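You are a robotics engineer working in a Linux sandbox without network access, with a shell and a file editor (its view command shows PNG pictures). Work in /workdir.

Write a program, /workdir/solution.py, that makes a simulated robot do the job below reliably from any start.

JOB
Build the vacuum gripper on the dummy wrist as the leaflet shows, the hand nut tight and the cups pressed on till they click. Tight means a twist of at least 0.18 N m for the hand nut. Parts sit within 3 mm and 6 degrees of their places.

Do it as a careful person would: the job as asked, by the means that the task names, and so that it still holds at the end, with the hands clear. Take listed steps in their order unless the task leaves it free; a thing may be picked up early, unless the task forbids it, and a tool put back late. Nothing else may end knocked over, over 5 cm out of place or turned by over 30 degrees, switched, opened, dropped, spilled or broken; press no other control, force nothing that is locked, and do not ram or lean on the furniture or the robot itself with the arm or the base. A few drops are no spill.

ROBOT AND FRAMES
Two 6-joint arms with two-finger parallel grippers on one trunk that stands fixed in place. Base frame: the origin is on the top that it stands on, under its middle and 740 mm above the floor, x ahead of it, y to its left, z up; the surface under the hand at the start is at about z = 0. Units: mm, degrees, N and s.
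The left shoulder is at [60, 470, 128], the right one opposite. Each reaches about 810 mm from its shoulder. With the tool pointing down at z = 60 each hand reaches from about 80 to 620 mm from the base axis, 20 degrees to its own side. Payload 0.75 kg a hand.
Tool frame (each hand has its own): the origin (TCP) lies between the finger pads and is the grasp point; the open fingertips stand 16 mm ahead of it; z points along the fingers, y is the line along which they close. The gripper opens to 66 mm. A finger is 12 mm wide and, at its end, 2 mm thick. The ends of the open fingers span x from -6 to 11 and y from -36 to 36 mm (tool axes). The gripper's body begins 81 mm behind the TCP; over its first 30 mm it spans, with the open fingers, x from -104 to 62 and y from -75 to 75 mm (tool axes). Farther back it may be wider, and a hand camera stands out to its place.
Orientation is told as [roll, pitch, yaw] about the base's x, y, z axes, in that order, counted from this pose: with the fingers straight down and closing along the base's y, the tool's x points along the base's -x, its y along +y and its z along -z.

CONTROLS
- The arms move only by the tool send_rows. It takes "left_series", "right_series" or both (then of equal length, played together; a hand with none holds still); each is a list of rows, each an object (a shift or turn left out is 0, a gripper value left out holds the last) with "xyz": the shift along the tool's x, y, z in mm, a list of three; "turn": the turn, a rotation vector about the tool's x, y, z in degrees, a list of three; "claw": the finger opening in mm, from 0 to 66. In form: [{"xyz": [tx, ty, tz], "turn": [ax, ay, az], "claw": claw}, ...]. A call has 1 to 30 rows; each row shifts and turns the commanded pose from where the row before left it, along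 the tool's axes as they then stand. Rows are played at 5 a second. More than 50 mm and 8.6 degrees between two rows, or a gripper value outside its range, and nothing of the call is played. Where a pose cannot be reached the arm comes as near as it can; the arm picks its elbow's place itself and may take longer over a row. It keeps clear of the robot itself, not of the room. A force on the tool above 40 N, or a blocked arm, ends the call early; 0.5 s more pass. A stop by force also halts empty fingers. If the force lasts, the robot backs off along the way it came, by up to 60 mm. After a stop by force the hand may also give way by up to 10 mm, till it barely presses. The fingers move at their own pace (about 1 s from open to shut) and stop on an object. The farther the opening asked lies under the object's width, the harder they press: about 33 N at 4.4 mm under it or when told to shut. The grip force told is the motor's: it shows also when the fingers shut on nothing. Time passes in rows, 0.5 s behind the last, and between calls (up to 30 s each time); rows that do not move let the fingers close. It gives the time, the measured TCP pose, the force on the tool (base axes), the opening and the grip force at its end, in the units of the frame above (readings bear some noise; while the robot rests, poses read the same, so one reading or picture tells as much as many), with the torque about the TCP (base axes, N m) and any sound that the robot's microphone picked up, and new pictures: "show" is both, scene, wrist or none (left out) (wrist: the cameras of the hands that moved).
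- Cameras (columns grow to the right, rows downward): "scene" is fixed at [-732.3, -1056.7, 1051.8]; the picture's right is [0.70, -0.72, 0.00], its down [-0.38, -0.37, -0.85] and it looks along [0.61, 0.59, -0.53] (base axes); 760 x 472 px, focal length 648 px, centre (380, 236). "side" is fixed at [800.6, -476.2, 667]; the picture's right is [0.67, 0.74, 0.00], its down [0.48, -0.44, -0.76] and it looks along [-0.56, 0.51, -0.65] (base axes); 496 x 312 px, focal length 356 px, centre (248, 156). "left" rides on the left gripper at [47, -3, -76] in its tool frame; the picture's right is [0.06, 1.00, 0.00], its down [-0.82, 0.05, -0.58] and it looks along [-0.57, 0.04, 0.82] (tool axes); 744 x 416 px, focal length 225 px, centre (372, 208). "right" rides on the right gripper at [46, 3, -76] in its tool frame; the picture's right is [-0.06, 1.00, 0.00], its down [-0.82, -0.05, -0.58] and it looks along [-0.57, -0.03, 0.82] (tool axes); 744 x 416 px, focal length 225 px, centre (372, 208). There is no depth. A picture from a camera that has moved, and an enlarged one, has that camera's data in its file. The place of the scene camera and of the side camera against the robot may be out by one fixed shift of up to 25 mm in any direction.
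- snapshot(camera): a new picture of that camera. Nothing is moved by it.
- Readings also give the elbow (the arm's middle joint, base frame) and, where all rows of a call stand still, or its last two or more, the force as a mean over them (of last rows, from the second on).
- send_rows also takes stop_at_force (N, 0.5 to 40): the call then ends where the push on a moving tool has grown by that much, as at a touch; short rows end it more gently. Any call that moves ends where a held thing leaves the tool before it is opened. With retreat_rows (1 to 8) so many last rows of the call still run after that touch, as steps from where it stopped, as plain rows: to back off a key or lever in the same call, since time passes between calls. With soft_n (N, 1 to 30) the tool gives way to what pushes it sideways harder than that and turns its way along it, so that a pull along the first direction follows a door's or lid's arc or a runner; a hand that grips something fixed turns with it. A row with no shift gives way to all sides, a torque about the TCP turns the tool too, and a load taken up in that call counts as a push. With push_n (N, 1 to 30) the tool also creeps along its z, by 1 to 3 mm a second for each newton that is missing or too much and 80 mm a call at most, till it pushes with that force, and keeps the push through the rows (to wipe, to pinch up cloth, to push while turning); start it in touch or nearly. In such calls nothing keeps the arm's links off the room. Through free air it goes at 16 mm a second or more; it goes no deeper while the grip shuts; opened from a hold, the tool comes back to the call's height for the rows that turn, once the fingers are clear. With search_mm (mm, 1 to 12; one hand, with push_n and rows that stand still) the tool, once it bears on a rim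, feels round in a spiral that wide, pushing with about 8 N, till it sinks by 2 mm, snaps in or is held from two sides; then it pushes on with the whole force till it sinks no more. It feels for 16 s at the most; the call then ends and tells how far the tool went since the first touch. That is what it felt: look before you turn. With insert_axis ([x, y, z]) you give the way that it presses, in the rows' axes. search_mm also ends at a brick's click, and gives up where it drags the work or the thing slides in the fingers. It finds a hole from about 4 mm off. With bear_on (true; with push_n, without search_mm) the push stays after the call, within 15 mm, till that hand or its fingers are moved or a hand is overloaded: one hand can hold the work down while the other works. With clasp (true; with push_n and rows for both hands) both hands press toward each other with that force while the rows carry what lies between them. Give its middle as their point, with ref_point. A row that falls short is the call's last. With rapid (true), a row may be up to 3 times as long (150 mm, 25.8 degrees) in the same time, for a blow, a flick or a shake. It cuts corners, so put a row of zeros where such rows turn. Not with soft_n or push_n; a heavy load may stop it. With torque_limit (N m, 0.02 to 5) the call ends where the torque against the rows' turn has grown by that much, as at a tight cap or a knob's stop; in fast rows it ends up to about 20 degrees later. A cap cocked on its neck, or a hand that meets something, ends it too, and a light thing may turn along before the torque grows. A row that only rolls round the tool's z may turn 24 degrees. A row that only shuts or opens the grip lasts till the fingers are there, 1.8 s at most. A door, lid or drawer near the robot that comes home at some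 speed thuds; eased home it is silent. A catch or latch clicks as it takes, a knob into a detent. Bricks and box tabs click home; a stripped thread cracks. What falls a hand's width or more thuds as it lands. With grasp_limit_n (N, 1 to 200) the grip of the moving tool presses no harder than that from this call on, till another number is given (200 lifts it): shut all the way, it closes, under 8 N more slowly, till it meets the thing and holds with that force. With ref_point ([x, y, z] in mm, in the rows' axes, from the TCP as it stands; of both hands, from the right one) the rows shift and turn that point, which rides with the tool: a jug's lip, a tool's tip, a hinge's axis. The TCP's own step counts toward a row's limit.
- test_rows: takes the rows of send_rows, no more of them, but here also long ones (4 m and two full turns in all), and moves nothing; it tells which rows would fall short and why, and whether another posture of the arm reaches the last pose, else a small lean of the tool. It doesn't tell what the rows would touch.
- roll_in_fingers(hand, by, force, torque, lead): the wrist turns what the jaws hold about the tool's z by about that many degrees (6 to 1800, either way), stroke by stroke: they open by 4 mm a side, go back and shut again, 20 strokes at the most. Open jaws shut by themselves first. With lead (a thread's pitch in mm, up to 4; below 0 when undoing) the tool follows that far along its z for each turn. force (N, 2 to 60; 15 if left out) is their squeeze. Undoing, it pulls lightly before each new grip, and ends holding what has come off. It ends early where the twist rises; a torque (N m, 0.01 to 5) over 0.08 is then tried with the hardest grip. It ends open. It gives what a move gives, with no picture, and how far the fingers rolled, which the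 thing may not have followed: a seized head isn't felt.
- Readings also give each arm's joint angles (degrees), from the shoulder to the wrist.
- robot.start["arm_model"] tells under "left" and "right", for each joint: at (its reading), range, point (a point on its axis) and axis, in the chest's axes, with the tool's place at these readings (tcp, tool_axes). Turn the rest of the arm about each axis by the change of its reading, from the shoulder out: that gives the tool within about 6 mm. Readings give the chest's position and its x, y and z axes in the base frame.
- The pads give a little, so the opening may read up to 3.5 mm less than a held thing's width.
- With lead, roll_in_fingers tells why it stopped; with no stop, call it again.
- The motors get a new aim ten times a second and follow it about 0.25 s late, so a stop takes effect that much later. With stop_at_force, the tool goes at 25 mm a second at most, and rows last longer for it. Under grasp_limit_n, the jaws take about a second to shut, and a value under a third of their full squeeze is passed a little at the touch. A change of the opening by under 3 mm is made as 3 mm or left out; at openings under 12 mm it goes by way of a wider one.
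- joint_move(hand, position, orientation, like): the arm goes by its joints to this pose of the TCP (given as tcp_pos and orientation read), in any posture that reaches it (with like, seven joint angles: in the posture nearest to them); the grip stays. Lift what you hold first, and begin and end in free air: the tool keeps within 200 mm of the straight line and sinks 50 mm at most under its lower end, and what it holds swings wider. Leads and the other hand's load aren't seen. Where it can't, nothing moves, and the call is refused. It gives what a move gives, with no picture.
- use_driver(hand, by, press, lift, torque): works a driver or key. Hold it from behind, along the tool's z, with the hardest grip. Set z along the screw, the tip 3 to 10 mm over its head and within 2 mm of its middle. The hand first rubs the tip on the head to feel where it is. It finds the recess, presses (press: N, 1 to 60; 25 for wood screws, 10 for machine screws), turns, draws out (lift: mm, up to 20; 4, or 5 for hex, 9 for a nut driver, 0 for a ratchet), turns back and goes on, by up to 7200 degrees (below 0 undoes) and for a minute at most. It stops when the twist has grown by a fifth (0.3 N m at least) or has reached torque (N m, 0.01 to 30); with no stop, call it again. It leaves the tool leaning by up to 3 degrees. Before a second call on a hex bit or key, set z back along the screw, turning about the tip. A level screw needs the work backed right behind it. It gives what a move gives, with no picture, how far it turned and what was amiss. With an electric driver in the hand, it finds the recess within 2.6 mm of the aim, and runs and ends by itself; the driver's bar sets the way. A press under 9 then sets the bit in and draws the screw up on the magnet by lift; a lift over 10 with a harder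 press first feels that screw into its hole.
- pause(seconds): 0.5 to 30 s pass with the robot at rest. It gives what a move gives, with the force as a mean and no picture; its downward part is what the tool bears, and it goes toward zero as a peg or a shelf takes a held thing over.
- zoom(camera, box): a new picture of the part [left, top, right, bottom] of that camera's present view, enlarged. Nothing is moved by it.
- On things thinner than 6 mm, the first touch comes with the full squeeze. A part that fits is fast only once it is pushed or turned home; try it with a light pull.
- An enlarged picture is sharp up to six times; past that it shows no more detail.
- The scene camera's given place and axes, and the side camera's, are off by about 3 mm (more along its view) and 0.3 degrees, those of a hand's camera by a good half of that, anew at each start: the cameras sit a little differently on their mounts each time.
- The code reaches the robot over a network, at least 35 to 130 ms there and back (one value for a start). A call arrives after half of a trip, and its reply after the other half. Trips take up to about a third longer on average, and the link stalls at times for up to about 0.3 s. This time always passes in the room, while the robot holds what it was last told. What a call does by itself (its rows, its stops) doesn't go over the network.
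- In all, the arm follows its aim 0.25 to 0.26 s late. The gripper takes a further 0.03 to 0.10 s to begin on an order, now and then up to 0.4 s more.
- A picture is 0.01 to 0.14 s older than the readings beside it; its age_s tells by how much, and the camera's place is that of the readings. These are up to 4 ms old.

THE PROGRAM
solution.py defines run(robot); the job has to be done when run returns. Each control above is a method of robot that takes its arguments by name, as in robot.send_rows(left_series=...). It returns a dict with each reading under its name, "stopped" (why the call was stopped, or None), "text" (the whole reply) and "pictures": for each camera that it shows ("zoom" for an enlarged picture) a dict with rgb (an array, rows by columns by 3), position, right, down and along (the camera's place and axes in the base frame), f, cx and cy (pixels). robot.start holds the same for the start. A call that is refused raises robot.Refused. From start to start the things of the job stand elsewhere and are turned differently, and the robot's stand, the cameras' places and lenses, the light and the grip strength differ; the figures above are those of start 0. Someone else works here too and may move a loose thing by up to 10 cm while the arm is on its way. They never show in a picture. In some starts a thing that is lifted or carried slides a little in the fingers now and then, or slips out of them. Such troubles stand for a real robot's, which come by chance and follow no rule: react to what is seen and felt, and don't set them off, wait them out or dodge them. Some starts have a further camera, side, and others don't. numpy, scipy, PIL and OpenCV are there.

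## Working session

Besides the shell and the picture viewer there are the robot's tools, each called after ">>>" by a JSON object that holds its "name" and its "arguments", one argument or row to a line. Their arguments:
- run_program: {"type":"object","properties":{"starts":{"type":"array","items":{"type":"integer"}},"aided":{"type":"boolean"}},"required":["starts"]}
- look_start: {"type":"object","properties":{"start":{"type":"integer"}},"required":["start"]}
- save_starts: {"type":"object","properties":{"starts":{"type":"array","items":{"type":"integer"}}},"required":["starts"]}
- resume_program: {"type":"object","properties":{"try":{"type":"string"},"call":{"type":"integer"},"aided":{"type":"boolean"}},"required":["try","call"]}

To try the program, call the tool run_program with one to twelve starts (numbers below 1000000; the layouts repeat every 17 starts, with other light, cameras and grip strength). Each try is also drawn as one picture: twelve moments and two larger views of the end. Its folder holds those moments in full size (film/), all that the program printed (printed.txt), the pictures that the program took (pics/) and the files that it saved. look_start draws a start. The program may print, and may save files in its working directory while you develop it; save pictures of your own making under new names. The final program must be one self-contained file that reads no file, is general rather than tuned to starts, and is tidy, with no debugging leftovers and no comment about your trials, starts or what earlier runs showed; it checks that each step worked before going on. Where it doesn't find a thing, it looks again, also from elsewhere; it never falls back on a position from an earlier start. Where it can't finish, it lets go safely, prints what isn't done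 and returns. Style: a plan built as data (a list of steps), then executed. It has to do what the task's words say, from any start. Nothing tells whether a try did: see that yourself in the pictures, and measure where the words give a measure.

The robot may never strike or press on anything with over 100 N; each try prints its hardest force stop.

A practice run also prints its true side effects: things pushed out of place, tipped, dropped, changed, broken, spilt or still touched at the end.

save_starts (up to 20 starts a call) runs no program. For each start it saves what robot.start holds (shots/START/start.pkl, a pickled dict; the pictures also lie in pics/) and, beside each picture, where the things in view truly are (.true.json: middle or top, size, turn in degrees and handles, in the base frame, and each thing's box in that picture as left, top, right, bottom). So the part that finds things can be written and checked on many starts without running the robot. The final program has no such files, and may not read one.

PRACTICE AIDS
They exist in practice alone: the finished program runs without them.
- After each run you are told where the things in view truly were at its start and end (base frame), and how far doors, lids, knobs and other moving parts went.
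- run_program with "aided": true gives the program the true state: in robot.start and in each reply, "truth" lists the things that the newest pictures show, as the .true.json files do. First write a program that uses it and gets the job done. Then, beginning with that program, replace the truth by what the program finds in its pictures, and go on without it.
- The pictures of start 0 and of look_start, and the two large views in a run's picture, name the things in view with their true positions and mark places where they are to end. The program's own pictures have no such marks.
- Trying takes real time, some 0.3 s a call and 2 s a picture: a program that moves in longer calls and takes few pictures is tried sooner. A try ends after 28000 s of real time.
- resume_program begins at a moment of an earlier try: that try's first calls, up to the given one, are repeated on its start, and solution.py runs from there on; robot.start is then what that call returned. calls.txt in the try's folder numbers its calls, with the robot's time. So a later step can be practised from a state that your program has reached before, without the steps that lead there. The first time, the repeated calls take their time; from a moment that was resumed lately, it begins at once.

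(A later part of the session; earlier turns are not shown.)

```bash
cd /workdir; W=190 dev/lg 029_start210 'STATE stem+47' 60; echo; W=190 dev/lg 029_start204 'STATE cup+47' 70
```

```text
[179] STATE stem+47
[179] TAKE stem right slant 0 0 cost 1.7 room 15.9 (230.1 -412.8 -0.3 | 0.1 tilt 0.3) q [ 19. -20. 150. -0. 49. 4.] [63. 20. 86. 0. 74. 3.]
[182] fit stem score 0.83 n 191 (227.9 -411.0 -0.1 | 0.4 tilt 0.2) moved [-2.2 1.9 0.2 0.2 -0.1 0.3]
[185] settled in 0 off [ 0.06 -0.89 -0.73 0.07 0.02 0.32] F [0.9 0.3 2. ] gap 24.4
[187] gap 8.6
[189] fit stem score 0.83 n 100 (261.7 -71.4 98.3 | 59.7 tilt 0.4) moved [ 0.3 -1.3 0.8 -0.5 0.1 -0.3]
[190] fit build score 0.88 n 275 (262.0 -112.3 -1.1 | 89.4 tilt 2.2) moved [ 6.5 -2.1 -1.1 -2.1 -0.9 -0.6]
[197] settled in 3 off [ 0.54 -0.98 13.21 -0.08 0.17 -0.03] F [-0.6 -1.9 0.6] gap 8.6
[200] lowered 11(1.0,0.4) 10(1.1,0.5) 10(1.6,1.3) F [ 1. -1. 15.1] tilt 0.9
[201] {'push_n': 9, 'search_mm': 3} t 281.1 went: [-0.3, -5.0, -11.5] / it sank and bears again, or is held from two sides [cmd=meas]
[202] pressed [ -0.5 -4.8 -11.5] at (260.9 -75.2 67.6 | 59.9 tilt 1.1) F [0.1 1.5 4.3] gap 8.6 rest [0.2 0.4 0.5] [-2.1 -4.7 -2. ]
[206] fit stem score 0.87 n 190 (260.5 -78.0 69.4 | 89.4 tilt 0.6) moved [-6.1 -0.5 0.8 0.1 0.6 -0.4]
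[206] PRINT fit the stem at +47 mm: the stem does not sit right
[207] TAKE stem right slant 1 0 cost 3.1 room 9.3 (260.5 -78.0 69.4 | 89.4 tilt 0.6) q [63. 20. 87. -0. 74. 4.] [63. 20. 86. 0. 74. 3.]
[210] fit stem score 0.84 n 190 (260.5 -77.7 69.1 | 89.4 tilt 0.6) moved [ 0.4 -0. -0.2 0. -0. -0. ]
[213] settled in 0 off [ 0.63 0.04 -0.1 0.05 -0.03 -0.14] F [0.1 1. 1.7] gap 24.4
[215] gap 8.6
[217] fit stem score 0.83 n 100 (263.3 -71.0 99.4 | 59.6 tilt 0.3) moved [ 0.9 -0.7 0.8 0.2 0.5 -0.1]
[218] fit build score 0.93 n 286 (262.2 -126.3 1.1 | 89.1 tilt 2.4) moved [-7.4 -2.3 1.1 -1.8 1.5 -0.7]
[218] obs right REJECTED chi 122.9 tool moved [0. 0. 0.] dq [-1.2 -0.3 0.4 2.4 0.3 -1.8] cam [ 1.9 0.4 -0.5] wrist [ 259.9 -118.9 89.8]
[225] settled in 3 off [-0.74 0.5 11.43 0.03 -0.23 0.15] F [-1.1 -2.3 2.9] gap 8.6
[227] lowered 11(-0.5,0.9) 10(-0.6,1.2) F [-0.2 0.1 15. ] tilt 0.8
[228] {'push_n': 9, 'search_mm': 3} t 317.1 went: [0.4, -4.7, -11.6] / it sank and bears again, or is held from two sides [cmd=meas]
[229] pressed [ 0.7 -4.5 -11.6] at (260.2 -75.2 67.4 | 59.8 tilt 1.1) F [1.1 1.2 5.1] gap 8.6 rest [-0. 0. 0.2] [1.4 1.7 3.1]
[233] fit stem score 0.84 n 190 (259.8 -78.6 69.3 | 89.5 tilt 0.6) moved [-6.7 0.2 0.7 0.1 0.6 -0.4]
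[233] PRINT fit the stem at +47 mm: the stem does not sit right
[234] TAKE stem right slant 1 0 cost 3.1 room 9.2 (259.8 -78.6 69.3 | 89.5 tilt 0.6) q [63. 20. 87. -0. 74. 4.] [63. 20. 86. 0. 74. 3.]
[237] fit stem score 0.84 n 190 (259.6 -78.5 69.4 | 89.5 tilt 0.6) moved [ 0.1 0.1 0.2 0. -0. -0. ]
[240] settled in 0 off [-0.33 -0.73 -1.39 -0.25 0.07 0.12] F [0.2 1.2 1.1] gap 24.4
[242] gap 8.6
[244] fit stem score 0.81 n 86 (261.3 -69.5 99.9 | 60.1 tilt 0.1) moved [ 2.1 -0.3 0.8 0.2 -0.1 -0.1]
[245] fit build score 0.94 n 285 (258.8 -126.2 1.8 | 89.5 tilt 1.5) moved [-7.3 1.1 1.8 0.5 1.4 -0.4]
[245] obs right REJECTED chi 103.6 tool moved [0. 0. 0.] dq [-1.2 -0.3 0.4 2.4 0.3 -1.8] cam [ 1.9 0.4 -0.5] wrist [ 259.9 -118.9 89.8]
[249] settled in 0 off [ 0.14 -0.35 15.27 -0.29 0.04 0.04] F [-0.2 0.4 1.8] gap 8.6
[252] lowered 12(0.1,1.2) 11(0.4,1.7) 11(0.7,2.3) F [ 1. 0.4 14.2] tilt 1.2
[253] {'push_n': 9, 'search_mm': 3} t 350.3 went: [0.4, -5.9, -11.6] / it sank and bears again, or is held from two sides [cmd=meas]
[254] pressed [ 0.4 -5.4 -11.6] at (261.1 -75.0 67.6 | 60.0 tilt 1.5) F [0.3 0.5 5.2] gap 8.6 rest [-0.1 0. 0.1] [-1.1 -1.4 1.6]
[258] fit stem score 0.85 n 190 (260.5 -78.7 69.3 | 89.4 tilt 0.6) moved [-6.8 -0.5 0.7 0.1 0.6 -0.4]
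[258] PRINT fit the stem at +47 mm: the stem does not sit right
[259] TAKE stem right slant 1 0 cost 3.1 room 9.2 (260.5 -78.7 69.3 | 89.4 tilt 0.6) q [63. 20. 87. -0. 74. 4.] [63. 20. 86. 0. 74. 3.]
[262] fit stem score 0.84 n 189 (260.7 -78.4 69.5 | 89.3 tilt 0.6) moved [ 0.4 -0.3 0.2 0. -0. -0.1]
[265] settled in 0 off [-0.7 0.05 -1.14 -0.18 0.05 -0.05] F [ 0. -0.2 1.3] gap 24.4
[267] gap 8.6
[269] fit stem score 0.87 n 98 (261.0 -71.8 97.4 | 60.0 tilt 0.2) moved [ 0.8 0.4 -0.3 0.1 0.2 0.1]
[270] fit build score 0.92 n 284 (263.6 -126.9 0.7 | 89.0 tilt 3.3) moved [-8. -3.8 0.7 -2.8 1.9 -0.8]
[270] obs right REJECTED chi 141.3 tool moved [0. 0. 0.] dq [-1.2 -0.3 0.4 2.4 0.3 -1.8] cam [ 1.9 0.4 -0.5] wrist [ 259.9 -118.9 89.8]
[274] settled in 0 off [ 0.31 -0.36 15.34 0.07 -0.05 -0.08] F [0.3 0.4 0.9] gap 8.6
[277] lowered 12(-0.0,-0.0) 11(0.2,0.9) 11(0.5,1.3) F [ 0.2 -0.9 14.3] tilt 0.7
[278] {'push_n': 9, 'search_mm': 3} t 383.2 went: [0.5, -4.6, -11.7] / it sank and bears again, or is held from two sides [cmd=meas]
[279] pressed [ 0.3 -4.3 -11.5] at (260.8 -75.0 67.7 | 60.1 tilt 0.9) F [0.6 1. 5.5] gap 8.6 rest [-0. 0. 0.2] [-1.6 -3.6 0.2]
[283] fit stem score 0.84 n 190 (260.7 -78.5 69.4 | 89.4 tilt 0.6) moved [-6.6 -0.7 0.8 0.1 0.6 -0.4]
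[283] PRINT fit the stem at +47 mm: the stem does not sit right
[284] TAKE stem right slant 1 0 cost 3.1 room 9.3 (260.7 -78.5 69.4 | 89.4 tilt 0.6) q [63. 20. 87. -0. 74. 4.] [63. 20. 86. 0. 74. 3.]
[287] fit stem score 0.85 n 190 (260.7 -78.5 69.2 | 89.4 tilt 0.6) moved [ 0. -0. -0.1 -0. -0. 0. ]
[290] settled in 0 off [ 0.23 0.56 -0.47 -0.06 0.15 -0.01] F [0.2 0.3 2.4] gap 24.4
[292] gap 8.6
[294] fit stem score 0.82 n 99 (262.6 -71.7 98.8 | 60.6 tilt 0.4) moved [ 1.4 -0. 0.3 0.3 0.3 0.7]
[295] fit build score 0.93 n 286 (262.5 -127.1 1.0 | 89.0 tilt 2.8) moved [-8.2 -2.6 1. -2.1 1.9 -0.8]
[295] obs right REJECTED chi 120.3 tool moved [0. 0. 0.] dq [-1.2 -0.3 0.4 2.4 0.3 -1.8] cam [ 1.9 0.4 -0.5] wrist [ 259.9 -118.9 89.8]
[299] settled in 0 off [-0.1 -0.56 15.05 -0.16 -0.06 0.02] F [1.9 1.2 1.6] gap 8.6

[444] STATE cup+47
[444] TAKE cup right slant 0 0 cost 0.0 room 71.3 (133.2 -191.3 -0.5 | -0.0 tilt 0.1) q [ 75. 2. 131. -0. 48. 0.] [ 69. 18. 106. 0. 56. -6.]
[448] fit cup score 0.87 n 100 (133.5 -191.4 -0.6 | -0.6 tilt 0.3) moved [ 0.3 -0.1 -0.2 -0.4 0.1 -0.6]
[451] settled in 0 off [ 0.23 0.22 0.18 0.08 -0.06 0.04] F [0.5 1.4 1.6] gap 44.4
[453] gap 17.5
[455] fit cup score 0.84 n 81 (199.8 -100.7 32.7 | 75.4 tilt 0.9) moved [-1. -0.1 2.5 -0.7 0.9 0.7]
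[455] fit cup score 0.83 n 73 (200.2 -99.7 31.4 | 75.9 tilt 0.8) moved [ 0. -0.1 1.2 -0.9 0.1 1.2]
[455] fit cup score 0.64 n 66 (200.3 -98.6 30.1 | 75.1 tilt 1.4) moved [ 1.2 0.1 -0.1 -0.5 -1.2 0.3]
[457] settled in 0 off [ 0.9 0.5 5.58 0.14 0.08 -0.22] F [0.3 0.3 2.3] gap 17.2
[460] lowered 2(0.3,-0.7) 2(0.3,-0.5) 2(0.6,-0.0) F [-2. -6.9 21.7] tilt 0.5
[464] fit cup score 0.87 n 103 (200.4 -98.7 0.6 | 0.1 tilt 0.2) moved [-0.4 1.1 0.6 -0.1 0.2 0.1]
[464] TAKE cup left slant 0 0 cost 2.4 room 22.6 (200.7 -98.6 0.1 | 0.2 tilt 0.0) q [-76. 57. 35. 0. 87. 119.] [-59. 22. 78. 0. 80. 31.]
[469] fit cup score 0.85 n 97 (200.5 -97.6 -1.3 | 0.1 tilt 0.7) moved [-0.1 1. -1.5 0.2 0.7 -0. ]
[474] settled in 2 off [ 0. 0.67 -7. -0. 0.32 -0.13] F [-1.6 7.5 0.5] gap 43.7
[476] gap 15.0
[479] fit cup score 0.66 n 75 (297.4 77.4 136.0 | -90.3 tilt 1.3) moved [-0.2 -1. 1.4 -1. -0.8 -0.3]
[479] fit cup score 0.61 n 69 (297.7 78.0 136.5 | -90.4 tilt 0.9) moved [-0.8 -0.7 2. -0.4 -0.1 -0.4]
[479] fit cup score 0.61 n 62 (298.5 78.3 136.6 | -89.6 tilt 1.6) moved [-1.1 0.1 2.1 1. 0.9 0.4]
[480] fit cup score 0.61 n 117 (298.1 90.5 150.2 | -92.8 tilt 70.7) moved [ -3.7 -0.3 29.9 -0.6 150.1 -1. ]
[480] fit cup score 0.63 n 58 (298.7 60.3 144.7 | -90.1 tilt 49.6) moved [-3.5 0.2 -0.7 0.1 29.7 -0.3]
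[480] fit cup score 0.69 n 54 (298.5 60.3 144.6 | -89.6 tilt 49.8) moved [-3.6 0.1 -0.8 -0.2 29.6 0.1]
[480] PRINT fit the cup at +47 mm: the cup has shifted in the fingers
[483] fit cup score 0.70 n 68 (297.5 62.3 151.8 | -89.2 tilt 48.2) moved [-3. -1.1 0.4 -2.1 1.5 0.3]
[483] fit cup score 0.67 n 61 (299.0 62.1 151.0 | -90.2 tilt 47.5) moved [-3.4 0.4 -0.3 1.9 2.3 -0.4]
[483] fit cup score 0.62 n 57 (298.1 62.0 151.2 | -89.5 tilt 47.8) moved [-3.2 -0.5 -0.2 -0.2 1.9 0.1]
[484] fit cup score 0.67 n 64 (298.1 62.3 151.2 | -89.7 tilt 47.1) moved [-17.4 -0.5 17.5 -0.3 82.6 0.2]
[484] fit cup score 0.69 n 76 (298.0 77.6 146.0 | -90.6 tilt 1.3) moved [-11.7 -0.6 32.6 -0.9 129.7 0.7]
[484] fit cup score 0.81 n 70 (298.4 77.0 145.3 | -90.4 tilt 0.7) moved [-12.5 -0.2 32.6 0.2 129. -0.9]
[487] fit cup score 0.57 n 74 (201.0 -98.9 34.2 | 150.2 tilt 6.1) moved [ 0.2 -0.3 1.7 -0.7 -6. -0.4]
[487] fit cup score 0.68 n 66 (198.1 -98.8 32.3 | 151.3 tilt 10.1) moved [ 2.8 1.1 -0.2 2.1 -9.8 0.9]
[487] fit cup score 0.69 n 62 (198.5 -98.4 32.4 | 150.9 tilt 9.5) moved [ 2.7 0.5 -0.1 1.4 -9.4 0.5]
[488] fit cup score 0.63 n 69 (198.8 -97.9 32.9 | 150.5 tilt 10.0) moved [-16. -0.1 11.5 -0.1 70. -0.1]
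[488] fit cup score 0.65 n 64 (198.6 -97.8 32.3 | 150.5 tilt 9.9) moved [-16.5 -0. 11.2 -0.1 70.1 0.1]
[488] fit cup score 0.82 n 70 (201.5 -99.7 33.1 | 150.3 tilt 1.3) moved [-16.3 0.1 14.7 0.3 81.3 -0.5]
[490] settled in 0 off [0.59 1.19 2.01 0.02 0.02 0.2 ] F [ 1.5 -5.7 10.3] gap 23.9
[492] lowered 2(0.7,0.1) 2(0.8,-0.2) F [ 1. -0.9 13.9] tilt 0.3
[496] fit cup score 0.87 n 99 (200.9 -97.2 0.5 | 0.1 tilt 0.3) moved [0.5 2.1 0.5 0.1 0.3 0.1]
[496] TAKE cup left slant 0 0 cost 2.2 room 21.4 (201.2 -97.3 0.0 | 0.0 tilt 0.0) q [-76. 57. 36. 0. 87. 119.] [-59. 22. 78. 0. 80. 31.]
[499] fit cup score 0.87 n 100 (201.1 -97.0 -0.1 | -0.0 tilt 0.3) moved [-0.1 0.4 -0.1 0. 0.3 -0.1]
[502] settled in 0 off [-0.48 0.14 -2.23 0.21 0.22 0.15] F [ 0.4 -1.9 1.6] gap 43.9
[504] gap 16.8
[507] fit cup score 0.59 n 76 (297.6 80.1 137.4 | -90.4 tilt 1.1) moved [-1.5 0.2 2.7 -0.5 0.3 -0.5]
[507] fit cup score 0.65 n 70 (298.7 79.4 136.7 | -89.1 tilt 1.9) moved [-0.8 1.3 2. 2.2 -0.3 0.8]
[507] fit cup score 0.74 n 65 (297.8 79.1 136.3 | -89.6 tilt 0.3) moved [-0.5 0.4 1.6 0.1 -0.8 0.3]
[508] fit cup score 0.62 n 82 (299.4 78.8 136.5 | -89.2 tilt 1.1) moved [-14.9 2. 14.6 1.3 78.7 -0.1]
[508] fit cup score 0.63 n 60 (298.6 64.9 143.6 | -89.7 tilt 46.8) moved [-5.4 1.2 2.2 1. 32.7 -0.3]
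[508] fit cup score 0.71 n 51 (298.3 64.9 142.2 | -89.3 tilt 44.6) moved [-6.8 0.9 1.9 0.8 34.9 -0. ]
[508] PRINT fit the cup at +47 mm: the cup has shifted in the fingers
[511] fit cup score 0.69 n 68 (297.5 65.4 143.4 | -89.4 tilt 45.4) moved [ 0.3 0.1 -0.8 0.3 -1. -0. ]
[511] fit cup score 0.68 n 62 (297.0 65.1 143.1 | -89.3 tilt 45.2) moved [ 0.2 -0.3 -1.2 -0.3 -0.8 0.1]
[511] fit cup score 0.70 n 61 (296.9 65.1 143.3 | -89.2 tilt 45.6) moved [ 0.3 -0.5 -1.1 -0.7 -1.2 0.1]
[512] fit cup score 0.73 n 84 (297.3 80.8 139.2 | -89.7 tilt 0.4) moved [-12.3 0.1 28.8 -0.3 124.6 -0.6]
[512] fit cup score 0.81 n 78 (297.0 80.0 138.0 | -89.5 tilt 0.7) moved [-13.7 -0.2 28.8 -0.5 123.8 0.4]
[512] fit cup score 0.82 n 74 (297.0 80.1 137.5 | -89.3 tilt 0.9) moved [-14.1 -0.2 29.2 -0.1 125.3 0. ]
[514] fit cup score 0.69 n 74 (197.7 -79.9 32.7 | -120.6 tilt 9.4) moved [ 2. 0.1 1. 0.4 -9.2 0.1]
[514] fit cup score 0.69 n 73 (198.4 -79.2 32.1 | -120.0 tilt 4.8) moved [ 1. 0.4 0.4 1. -4.6 0.6]
[514] fit cup score 0.83 n 75 (198.4 -78.4 31.9 | -120.6 tilt 1.5) moved [ 0.3 -0. 0.2 -0.1 -1.4 -0. ]
[516] settled in 0 off [1.4 1.64 3.47 0.24 0.19 0.08] F [-0.5 0.1 2. ] gap 25.5
[519] lowered 0(1.4,0.8) 0(1.4,0.6) 0(1.5,0.3) F [ 0.1 1.4 16.2] tilt 0.5
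[523] fit cup score 0.86 n 99 (201.0 -77.7 -0.1 | -0.1 tilt 0.5) moved [-0.4 1.6 -0.1 -0.5 0.2 -0.1]
[523] TAKE cup left slant 0 0 cost 0.5 room 18.4 (200.9 -76.7 -0.1 | -0.1 tilt 0.0) q [-76. 51. 48. 0. 81. 44.] [-59. 22. 78. 0. 80. 31.]
[526] fit cup score 0.87 n 101 (200.7 -76.7 0.1 | -0.1 tilt 0.5) moved [-0.2 -0. 0.2 -0.4 0.2 0. ]
[529] settled in 0 off [ 0.35 0.98 -2.06 0.21 -0.03 0.12] F [ 0.4 -1.2 2.8] gap 44.4
[531] gap 16.8
[533] fit cup score 0.63 n 75 (296.8 76.2 136.8 | -90.4 tilt 1.5) moved [ 0.9 -0.9 2.2 -1.4 -0.7 -0.6]
[533] fit cup score 0.61 n 69 (296.9 76.7 137.4 | -90.7 tilt 1.9) moved [ 0.4 -0.8 2.7 -1.8 -0. -0.8]
[533] fit cup score 0.72 n 63 (297.7 76.4 137.2 | -89.2 tilt 0.7) moved [ 0.7 0. 2.5 -0.6 -0.3 0.6]
[534] fit cup score 0.60 n 69 (296.4 60.7 143.9 | -90.3 tilt 50.2) moved [-3.9 -1.4 -0.2 -0.9 29.4 -0.2]
[534] fit cup score 0.61 n 67 (298.7 61.4 147.7 | -89.3 tilt 54.2) moved [-0.2 0.9 1.2 1.2 25.4 0. ]
[534] fit cup score 0.64 n 49 (298.2 72.3 135.8 | -89.6 tilt 12.3) moved [-13.8 0.4 9.8 0.8 67.3 -0.2]
```

```bash
cd /workdir; cat dev/show.py; dev/py dev/show.py 029_start210 189-190; cp pics/a.png pics/b.png; dev/py dev/show.py 029_start204 479-484
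```

```text
from dev.lib import *
run=glob.glob(f'runs/{sys.argv[1]}*')[0]; T,V=views_of(run); ns=sys.argv[2:]; raw='raw' in ns; w=next((int(a[1:]) for a in ns if a[0]=='w'),744); ns=[a for a in ns if a[0].isdigit()]
sel=[]
for a in ns:
    lo,hi=(a.split('-')*2)[:2]; sel+=[n for n in V if int(lo)<=n<=int(hi)]
mont([overlay(V[n],[] if raw else None) for n in sel],'pics/a.png',max(1,min(len(sel),1500//w)),w); print(sel)
[189, 190]
[479, 480, 483, 484]
```

View /workdir/pics/b.png

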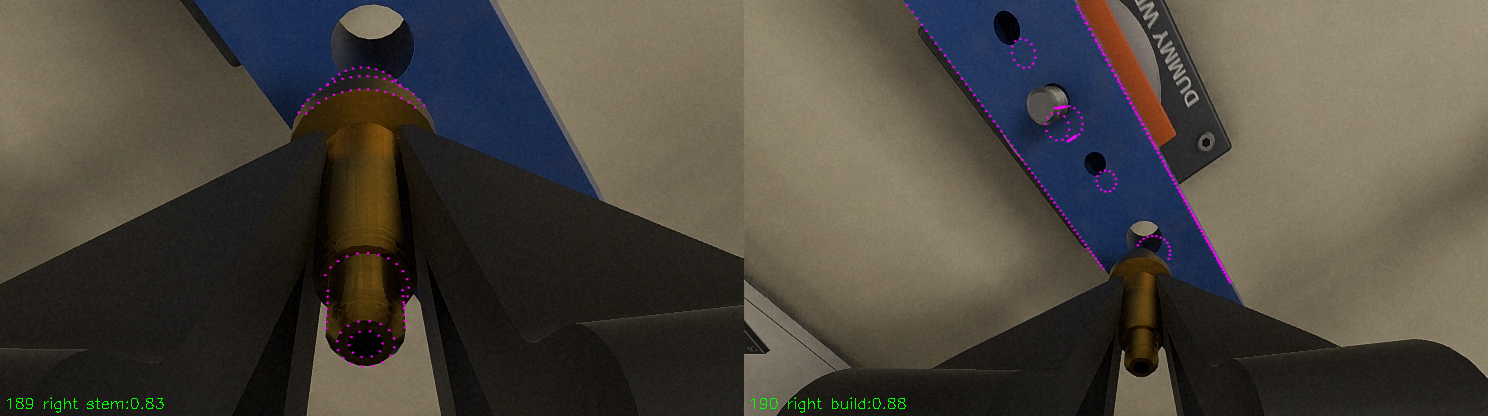

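View /workdir/pics/a.png

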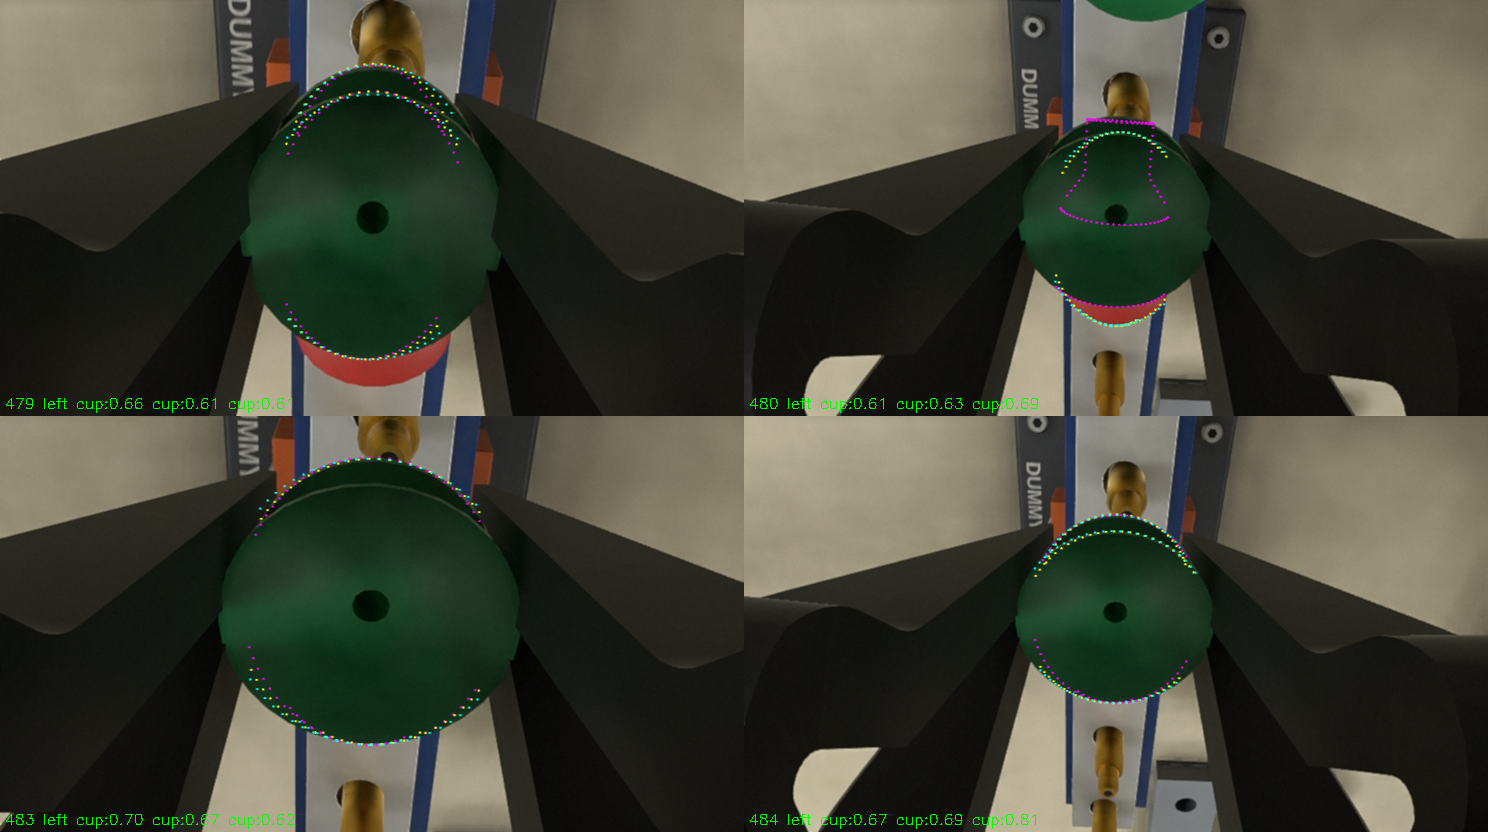

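```bash
cd /workdir; cat dev/p2_vision.py; cat dev/p3_parts.py
```

```text
# ---------------------------------------------------------------- shapes

class Shape:
    """A part as boxes and upright cone sections, with the edges that a camera sees on it."""

    def __init__(self, middle=0.0, step=2.0, coarse=1.0):
        self.middle, self.step, self.coarse = middle, step, coarse
        self.boxes, self.cones, self.hulls, self.lines, self.rings, self.limbs = [], [], [], [], [], []

    def box(self, length, width, z0, z1, x=0.0, y=0.0, edges=True, foot=True):
        lo, hi = np.array([x - length / 2, y - width / 2, z0]), np.array([x + length / 2, y + width / 2, z1])
        self.boxes.append((lo, hi))
        corners = [np.where(k, hi, lo) for k in itertools.product((0, 1), repeat=3)]
        for a, b in itertools.combinations(corners, 2):
            if edges and np.count_nonzero(a != b) == 1 and (foot or max(a[2], b[2]) > z0):
                self.lines.append((a, b))
        return self

    def cone(self, z0, z1, r0, r1=None, x=0.0, y=0.0, rims=(1, 1), limbs=True):
        r1 = r0 if r1 is None else r1
        self.cones.append((x, y, z0, z1, r0, r1))
        if limbs:
            self.limbs.append(self.cones[-1])
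        self.rings += [(x, y, z, r) for z, r, on in ((z0, r0, rims[0]), (z1, r1, rims[1])) if on]
        return self

    def ring(self, z, r, x=0.0, y=0.0):
        self.rings.append((x, y, z, r))
        return self

    def hull(self, corners):
        self.hulls.append(np.unique(ConvexHull(corners).equations.round(6), axis=0))
        return self

    def add(self, other, x=0.0, z=0.0):
        self.boxes += [(lo + (x, 0, z), hi + (x, 0, z)) for lo, hi in other.boxes]
        self.lines += [(a + (x, 0, z), b + (x, 0, z)) for a, b in other.lines]
        self.rings += [tuple(np.add(ring, (x, 0, z, 0))) for ring in other.rings]
        self.cones += [tuple(np.add(cone, (x, 0, z, z, 0, 0))) for cone in other.cones]
        self.limbs += [tuple(np.add(cone, (x, 0, z, z, 0, 0))) for cone in other.limbs]
        return self

    def cloud(self):
        """Points all over the surface."""
        gap, points = 2.5 * self.step + 1, []
        for lo, hi in self.boxes:
            ticks = [np.linspace(a, b, math.ceil((b - a) / gap) + 1) for a, b in zip(lo, hi)]
            grid = np.stack(np.meshgrid(*ticks), -1).reshape(-1, 3)
            points.append(grid[((grid == lo) | (grid == hi)).any(1)])
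        for x, y, z0, z1, r0, r1 in self.cones:
            a = np.linspace(0, 2 * math.pi, max(8, round(2 * math.pi * max(r0, r1) / gap)), endpoint=False)
            for s in np.linspace(0, 1, math.ceil((z1 - z0) / gap) + 1):
                r = r0 + s * (r1 - r0)
                points.append(np.c_[x + r * np.cos(a), y + r * np.sin(a), np.full(len(a), z0 + s * (z1 - z0))])
        return np.vstack(points)

    def distance(self, points):
        """About how far the nearest of the points is from the shape; negative inside."""
        gaps = [np.maximum(lo - points, points - hi).max(1) for lo, hi in self.boxes]
        gaps += [(points @ planes[:, :3].T + planes[:, 3]).max(1) for planes in self.hulls]
        for x, y, z0, z1, r0, r1 in self.cones:
            beside = np.hypot(points[:, 0] - x, points[:, 1] - y) - max(r0, r1)
            gaps.append(np.maximum(beside, np.maximum(z0 - points[:, 2], points[:, 2] - z1)))
        return float(np.min(gaps, initial=1000.0))

    def outline(self, eye, step):
        """Points on the edges and limbs as seen from eye, and the edges' directions there."""
        lines = list(self.lines)
        for x, y, z0, z1, r0, r1 in self.limbs:
            slope = (r1 - r0) / (z1 - z0)
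            cosine = (r0 + slope * (eye[2] - z0)) / max(math.hypot(eye[0] - x, eye[1] - y), 1e-6)
            for side in (-1, 1) if abs(cosine) < 1 else ():
                a = math.atan2(eye[1] - y, eye[0] - x) + side * math.acos(cosine)
                lines.append(tuple(np.array([x + r * math.cos(a), y + r * math.sin(a), z])
                                   for z, r in ((z0, r0), (z1, r1))))
        points, tangents = [], []
        for a, b in lines:
            n = max(1, round(math.dist(a, b) / step))
            points.append(a + (b - a) * ((np.arange(n) + 0.5) / n)[:, None])
            tangents.append(np.tile(unit(b - a), (n, 1)))
        for x, y, z, r in self.rings:
            n = max(10, round(2 * math.pi * r / step))
            a = (np.arange(n) + 0.5) * 2 * math.pi / n
            points.append(np.c_[x + r * np.cos(a), y + r * np.sin(a), np.full(n, z)])
            tangents.append(np.c_[-np.sin(a), np.cos(a), np.zeros(n)])
        return np.vstack(points), np.vstack(tangents)

    def hides(self, points, eye, grow=-0.12):
        """Whether the line of sight from eye to each point passes through the shape."""
        ray = eye - points
        ray = np.where(np.abs(ray) < 1e-9, 1e-9, ray)
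        hit = np.zeros(len(points), bool)
        for lo, hi in self.boxes:
            a, b = (lo - grow - points) / ray, (hi + grow - points) / ray
            hit |= np.maximum(np.minimum(a, b).max(1), 0) < np.minimum(np.maximum(a, b).min(1), 1)
        for planes in self.hulls:
            rate = ray @ planes[:, :3].T + 1e-12
            t = (grow - points @ planes[:, :3].T - planes[:, 3]) / rate
            hit |= np.where(rate < 0, t, 0).max(1, initial=0) < np.where(rate > 0, t, 1).min(1, initial=1)
        for x, y, z0, z1, r0, r1 in self.cones:
            a, b = (z0 - grow - points[:, 2]) / ray[:, 2], (z1 + grow - points[:, 2]) / ray[:, 2]
            t0, t1 = np.maximum(np.minimum(a, b), 0), np.minimum(np.maximum(a, b), 1)
            slope = (r1 - r0) / (z1 - z0)
            dx, dy = points[:, 0] - x, points[:, 1] - y
            r, dr = r0 + grow * math.hypot(1, slope) + slope * (points[:, 2] - z0), slope * ray[:, 2]
            A = ray[:, 0] ** 2 + ray[:, 1] ** 2 - dr ** 2
            B = dx * ray[:, 0] + dy * ray[:, 1] - r * dr
            C = dx ** 2 + dy ** 2 - r ** 2
            vertex = np.clip(-B / np.where(np.abs(A) < 1e-9, 1e-9, A), t0, np.maximum(t0, t1))
            hit |= (t0 < t1) & (np.min([(A * t + 2 * B) * t + C for t in (t0, t1, vertex)], axis=0) < 0)
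        return hit


class Squashed:
    """A soft shape, scaled along its own axes."""

    def __init__(self, shape, scale):
        self.shape, self.scale = shape, np.asarray(scale, float)
        self.middle, self.step, self.coarse = shape.middle, shape.step, shape.coarse

    def outline(self, eye, step):
        return tuple(a * self.scale for a in self.shape.outline(eye / self.scale, step))

    def hides(self, points, eye, grow=-0.12):
        return self.shape.hides(points / self.scale, eye / self.scale, grow)


# ---------------------------------------------------------------- pictures

class View:
    """A picture with its camera; T is the camera's pose as the robot reads it."""

    def __init__(self, picture):
        self.rgb = np.ascontiguousarray(picture["rgb"], np.uint8)
        self.h, self.w = self.rgb.shape[:2]
        self.f, self.centre = picture["f"], np.array([picture["cx"], picture["cy"]]) - 0.5
        u, _, vt = np.linalg.svd(np.array([picture[k] for k in ("right", "down", "along")], float).T)
        self.T = pose(u @ vt, picture["position"])
        self.smooth = cv2.GaussianBlur(self.rgb.astype(np.float32), (0, 0), 0.8)
        r, g, b = np.moveaxis(np.log(self.smooth + 30.0), 2, 0)
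        self.tone = np.dstack([(r + g + b) / 3, 1.3 * (r - g), 1.3 * (g - b)])

    def project(self, points):
        """Pixels of points given in the camera's frame."""
        return self.centre + self.f * points[..., :2] / np.maximum(points[..., 2:], 1.0)

    def rays(self, pixels):
        flat = (np.asarray(pixels, float) - self.centre) / self.f
        return np.concatenate([flat, np.ones(flat.shape[:-1] + (1,))], axis=-1)

    def inside(self, pixels, margin=2):
        return ((pixels >= margin) & (pixels <= (self.w - 1 - margin, self.h - 1 - margin))).all(-1)

    def sample(self, image, pixels):
        grid = pixels.astype(np.float32)
        return cv2.remap(image, grid[..., 0], grid[..., 1], cv2.INTER_LINEAR, borderMode=cv2.BORDER_REPLICATE)

    def nearest_edges(self, pixels, normals, reach):
        """Offset along each normal to the likeliest edge within reach, and that edge's contrast."""
        step = max(0.7, reach / 14)
        s = np.arange(-math.ceil(reach / step) - 2, math.ceil(reach / step) + 3) * step
        across = pixels[:, None] + s[None, :, None] * normals[:, None]
        along = (normals[:, ::-1] * (1, -1))[:, None] * 1.5
        rises = []
        for image in (self.tone, self.smooth):
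            profile = sum(self.sample(image, across + k * along) for k in (-1, 0, 1)) / 3
            rises.append(np.linalg.norm(profile[:, 2:] - profile[:, :-2], axis=2) / (2 * step))
        contrast, s = rises[0][:, 1:-1], s[2:-2]
        before, here, after = rises[1][:, :-2], rises[1][:, 1:-1], rises[1][:, 2:]
        merit = np.where((here >= before) & (here > after), np.minimum(contrast, 0.05 + 0.3 * contrast), 0)
        pick = np.arange(len(pixels)), (merit * np.exp(-(s / reach) ** 2 * 1.2)).argmax(1)
        a, b, c = before[pick], here[pick], after[pick]
        fine = np.clip(0.5 * (a - c) / np.minimum(a - 2 * b + c, -1e-9), -0.5, 0.5)
        return s[pick[1]] + fine * step, np.where(merit[pick] > 0, contrast[pick], 0)


# ---------------------------------------------------------------- fitting shapes to pictures

def seen_edges(view, shape, X, others, step):
    """A shape's visible edge points in the base frame, with their pixels and normals in the picture."""
    eye = view.T[:3, 3]
    own_eye = apply(inv(X), eye)
    local, tangents = shape.outline(own_eye, step)
    points = apply(X, local)
    to_camera = inv(view.T)
    near = apply(to_camera, points)
    keep = (near[:, 2] > 15) & view.inside(view.project(near), 3)
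    keep[keep] = ~shape.hides(local[keep], own_eye)
    for other, Y in others:
        back = inv(Y)
        keep[keep] = ~other.hides(apply(back, points[keep]), apply(back, eye), 0.5)
    pixels = view.project(near[keep])
    ahead = view.project(near[keep] + 0.1 * tangents[keep] @ (to_camera @ X)[:3, :3].T) - pixels
    normals = ahead[:, ::-1] * (-1, 1) / np.maximum(np.linalg.norm(ahead, axis=1, keepdims=True), 1e-9)
    return points[keep], pixels, normals


def edge_equations(view, shape, X, others, frame, reach):
    """For each edge point: how its pixel moves with the pose (in frame), its offset (mm) and contrast."""
    points, pixels, normals = seen_edges(view, shape, X, others, shape.step)
    if len(points) == 0:
        return np.zeros((0, 6)), np.zeros(0), np.zeros(0)
    near = apply(inv(view.T), points)
    scale = view.f / np.median(near[:, 2])
    offset, contrast = view.nearest_edges(pixels, normals, max(reach * scale, 2.0))
    by_near = np.c_[normals, -(normals * near[:, :2]).sum(1) / near[:, 2]] * (view.f / near[:, 2:] / scale)
    by_shift = by_near @ (view.T[:3, :3].T @ frame[:3, :3])
    by_turn = np.cross(apply(inv(frame), points), by_shift) * (math.pi / 180)
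    return np.c_[by_shift, by_turn], offset / scale, contrast


class Fit:
    """A fitted pose, the share of its edge points that lie on edges of the picture, and its uncertainty."""

    def __init__(self, X, support=0.0, count=0, covariance=None):
        self.X, self.support, self.count, self.covariance = X, support, count, covariance
        self.score = support * count / (count + 15)


def refine(view, shape, X, spread, others=(), level=False, reaches=(4, 3, 2, 1.4, 1, 0.7, 0.5)):
    """Move the shape till its edges lie on the picture's edges.

    spread: how far it may be from X (3 x mm, 3 x degrees), along its own axes or, with level, the base's.
    """
    prior, frame = X, X @ shift(z=shape.middle)
    if level:
        frame = shift(*frame[:3, 3])
    stiffness = np.diag(1.0 / np.square(np.asarray(spread, float)))
    grain = np.linalg.norm(X[:3, 3] - view.T[:3, 3]) / view.f
    for reach in np.multiply(reaches, max(shape.coarse, 1.0)):
        J, offset, contrast = edge_equations(view, shape, X, others, frame, reach)
        if len(offset) < 10:
            return Fit(X)
        so_far = twist(inv(frame) @ X @ inv(prior) @ frame)
        trust = np.clip((contrast - 0.006) / 0.03, 0, 1) * min(1.0, 60 / len(offset))
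        change = np.zeros(6)
        for width in np.maximum(reach * np.array([1, 0.6, 0.35, 0.25, 0.2]), 0.6 * grain):
            weight = trust / (1 + ((offset - J @ change) / width) ** 2) ** 2 / width ** 2
            normal = J.T @ (J * weight[:, None]) + stiffness
            change = np.linalg.solve(normal, J.T @ (weight * offset) - stiffness @ so_far)
        X = frame @ pose(rotation(change[3:]), change[:3]) @ inv(frame) @ X
    on_edge = (np.abs(offset - J @ change) < max(0.3, 1.0 * grain)) & (contrast > 0.008)
    return Fit(X, float(on_edge.mean()), len(offset), np.linalg.inv(normal))


def align(view, shape, guesses, reach, others=(), keep=3):
    """Slide each guessed pose over the picture by up to reach (mm); the best matches, best first."""
    eye = view.T[:3, 3]
    depth = max(apply(inv(view.T), apply(guesses[0], (0, 0, shape.middle)))[2], 40.0)
    shrink = min(1.0, depth / view.f / shape.coarse)
    tone = cv2.resize(view.tone, None, fx=shrink, fy=shrink, interpolation=cv2.INTER_AREA)
    gx, gy = cv2.Sobel(tone, cv2.CV_32F, 1, 0, scale=0.125), cv2.Sobel(tone, cv2.CV_32F, 0, 1, scale=0.125)
    xx, xy, yy = (gx * gx).sum(2), (gx * gy).sum(2), (gy * gy).sum(2)
    size = np.sqrt(xx + yy) + 1e-6
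    R = max(1, math.ceil(reach * view.f * shrink / depth))
    maps = []
    for a in np.arange(12) * math.pi / 12:
        agree = ((xx - yy) * math.cos(2 * a) + 2 * xy * math.sin(2 * a)) / size ** 2
        strength = np.clip(2 * agree - 1, 0, 1) * size ** 2 / (size ** 2 + 0.03 ** 2)
        maps.append(np.pad(cv2.GaussianBlur(strength.astype(np.float32), (0, 0), 1.0), R + 1))
    found = []
    for X in guesses:
        _, pixels, normals = seen_edges(view, shape, X, others, 1.5 * shape.step)
        bins = np.round(np.arctan2(normals[:, 1], normals[:, 0]) * 12 / math.pi).astype(int) % 12
        score = np.zeros((2 * R + 1, 2 * R + 1), np.float32)
        for (u, v), b in zip(np.round((pixels + 0.5) * shrink + 0.5).astype(int), bins):
            score += maps[b][v:v + 2 * R + 1, u:u + 2 * R + 1]
        middle = apply(inv(view.T), apply(X, (0, 0, shape.middle)))
        for _ in range(2):
            v, u = np.unravel_index(score.argmax(), score.shape)
            to = view.rays(view.project(middle) + (np.array([u, v]) - R) / shrink)
            about_eye = pose(view.T[:3, :3] @ swing(middle, to) @ view.T[:3, :3].T)
            found.append((float(score[v, u]) / (len(pixels) + 15), shift(*eye) @ about_eye @ shift(*-eye) @ X))
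            score[max(v - 4, 0):v + 5, max(u - 4, 0):u + 5] = 0
    return [X for _, X in sorted(found, key=lambda f: -f[0])[:keep]]


def locate(view, shape, guesses, reach, spread, others=(), keep=3, level=False, judge=None):
    """The best fit of the shape near any of the guessed poses; judge may mark a pose down."""
    fits = [refine(view, shape, X, spread, others, level) for X in align(view, shape, guesses, reach, others, keep)]
    for fit in fits if judge else ():
        fit.score *= judge(fit.X)
    return max(fits, key=lambda f: f.score)


# ---------------------------------------------------------------- the parts and the hand

SOCKETS = (87.0, 47.0, -47.0, -87.0)
STUD = Shape().cone(42, 98.5, 3.9, rims=(0, 0)).cone(98.5, 100, 3.9, 2.96, rims=(0, 1), limbs=False)


def wrist_shape():
    s = Shape(25, 2.5).box(109.75, 89.72, 0, 7.7, foot=False).cone(7.7, 33, 25.1, rims=(0, 0)).cone(33, 42, 31.5)
    s.add(STUD)
    for x in (-1, 1):
        s.cone(42, 67.5, 3, x=19 * x, rims=(0, 0)).cone(67.5, 69, 3, 1.95, x=19 * x, rims=(0, 1), limbs=False)
        s.ring(10.6, 4, 45.2 * x, 35.1).ring(10.6, 4, 45.2 * x, -35.1)
    return s


def drilled_bar(length, width, height, holes, step=2.5):
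    s = Shape(height / 2, step).box(length, width, 0, height)
    for x, r in holes:
        for at in {x, -x}:
            s.ring(height, r, at)
    return s


def stem_shape():
    s = Shape(25, 1.0, 0.5).cone(0, 11.34, 5.91, rims=(1, 0)).ring(4.03, 5.91).ring(6.13, 5.91)
    s.cone(11.34, 15.46, 9).cone(15.46, 41, 5, rims=(0, 0)).cone(41, 42.68, 5, 4.07, rims=(0, 1), limbs=False)
    return s.cone(42.68, 49.5, 3.49, rims=(0, 0)).cone(49.5, 51, 3.49, 2.48, rims=(0, 1), limbs=False).ring(51, 1.44)


def nut_shape():
    s = Shape(9, 1.2, 0.6).cone(0, 6.2, 7.75, rims=(1, 0)).cone(6.2, 17.6, 14)
    return s.cone(17.6, 18, 14, 4.26, rims=(0, 1), limbs=False)


def cup_shape():
    s = Shape(12, 1.2, 0.6).cone(0, 8, 7.8, rims=(1, 0)).cone(8, 13, 7.8, 13.45, rims=(0, 1))
    return s.cone(13, 18, 13.45, 8, rims=(0, 0), limbs=False).cone(18, 24, 8, 15, rims=(0, 1), limbs=False)


def leaflet_shape():
    """The leaning sheet with its printed grid; the origin is under the middle of its lower edge."""
    def at(y, up):
        return apply(shift(z=4) @ turn(y=28), (0, y, up))

    s = Shape(100, 8.0, 3.0)
    s.lines += [(at(y, 0), at(y, 297)) for y in (-210, 210)] + [(at(-210, up), at(210, up)) for up in (0, 297)]
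    s.lines += [(at(y, 8), at(y, 269)) for y in (-67, 67)] + [(at(-201, up), at(201, up)) for up in (95, 182, 269)]
    s.hull([corner for y in (-212, 212) for corner in (at(y, -2) + (0.5, 0, 0), at(y, 299) + (0.5, 0, 0), (190, y, 0))])
    s.cloud = np.array([at(y, up) for y in range(-210, 211, 15) for up in range(0, 301, 15)]
                       + [(x, y, z) for x in range(20, 191, 17) for y in (-210, 210) for z in range(0, x, 17)])
    return s


FINGERTIP = 15.5
FINGER = ((FINGERTIP, -3, 9, 2), (-5, -11, 13, 8), (-25, -19, 20, 14), (-47, -28, 28, 19), (-75, -21, 21, 19))


@functools.lru_cache(maxsize=None)
def hand_shape(gap):
    """The gripper in its tool frame: two fingers, rail, camera, bracket and wrist."""
    s = Shape(step=6.0)
    for side in (-1, 1):
        s.hull([(x, side * (gap / 2 + y), z) for z, x0, x1, thick in FINGER for x in (x0, x1) for y in (0, thick)])
    return s


BODY = (Shape(step=6.0).box(44, 152, -98, -74).box(42, 22, -96, -71, x=42).box(78, 48, -136, -92, x=-79)
        .box(76, 70, -235, -86, x=-3))
LEAFLET = leaflet_shape()
POLE = Shape(step=5.0).cone(0, 120, 48).cone(120, 450, 25, x=-15)
ARM_FOOT = Shape(step=5.0).cone(0, 12, 112).cone(12, 75, 72).cone(75, 160, 62)


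class Kind:
    """A kind of thing: its looks, its ways of resting, its grip, and the heights of its first touch and its seat."""

    def __init__(self, name, shape, colour, levels=(0.0,), tilts=(), width=0.0, grip=(0, 0), pad=2.5, seat=0.0, entry=0.0):
        self.name, self.shape, self.colour = name, shape, colour
        self.width, (self.grip_z, self.grip_depth), self.pad = width, grip, pad
        self.seat, self.lift = seat, entry - seat
        self.round, self.opening = not shape.boxes, min(width + 14, 66)
        self.size = np.ptp(shape.cloud, axis=0)
        self.rests = [shift(z=level) for level in levels]
        for tilt in tilts:
            T = turn(y=tilt) @ shift(z=-shape.middle)
            self.rests.append(shift(z=-apply(T, shape.cloud)[:, 2].min()) @ T)

    def grip(self, lean, depth):
        """The tool's pose in the part's frame: leaning by that angle, its tips that far past the gripped spot."""
        return shift(z=self.grip_z) @ turn(y=-lean) @ pose(TOOL_DOWN) @ shift(-self.pad, 0, depth - FINGERTIP)

    def deepest(self, X, slant):
        """How far past the gripped spot fingers of that slant may go without coming under the part at X."""
        height = apply(X, (0, 0, self.grip_z))[2] - apply(X, self.shape.cloud)[:, 2].min()
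        return min(self.grip_depth, (height - 0.8 - 6 * math.sin(math.radians(slant))) / math.cos(math.radians(slant)))


WRIST = Kind("dummy wrist", wrist_shape(), "grey")
HOLDER = Kind("stem holder", drilled_bar(170, 40, 17, ((20, 6.5), (60, 6.5))), "grey")
REST = Kind("strip rest", Shape(7).box(170, 16, 0, 4).box(16, 50, 0, 14, x=68).box(16, 50, 0, 14, x=-68), "wood")
ADAPTER = Kind("adapter", drilled_bar(58, 49.9, 15.8, ((0, 4.46), (19, 3.47)), 2.0), "orange",
               width=50, grip=(10, 6.5), seat=42, entry=100)
MANIFOLD = Kind("manifold", drilled_bar(200, 36, 21.9, ((0, 4.14), (19, 3.1), (47, 6.04), (87, 6.04)))
                .box(224, 12, 5, 17, edges=False), "blue", width=36, grip=(13, 9), seat=58, entry=100)
STEM = Kind("stem", stem_shape(), "brass", tilts=(99,), width=10, grip=(31, 11), seat=68.6, entry=80)
STRIP = Kind("clamp strip", drilled_bar(200, 26, 8, ((0, 4.4), (47, 5.5), (87, 5.5))), "grey", levels=(14, 0),
             width=26, grip=(5, 5), seat=84.1, entry=119.6)
NUT = Kind("hand nut", nut_shape(), "red", tilts=(90, 180), width=28, grip=(12, 4), pad=0.0, seat=92, entry=100)
CUP = Kind("cup", cup_shape(), "green", tilts=(82, 180), width=30, grip=(17, 8), seat=109.6, entry=118.6)
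KINDS = (ADAPTER, MANIFOLD, STEM, STRIP, NUT, CUP, HOLDER)


def tilt_of(X):
    return angle_between(X[:3, 2], UP)


def lies(X):
    return 30 < tilt_of(X) < 150


class Thing:
    def __init__(self, kind, X):
        self.kind, self.X = kind, X

    @property
    def middle(self):
        return apply(self.X, (0, 0, self.kind.shape.middle))

    @property
    def cloud(self):
        return apply(self.X, self.kind.shape.cloud)

    @property
    def upright(self):
        return tilt_of(self.X) < 30
```

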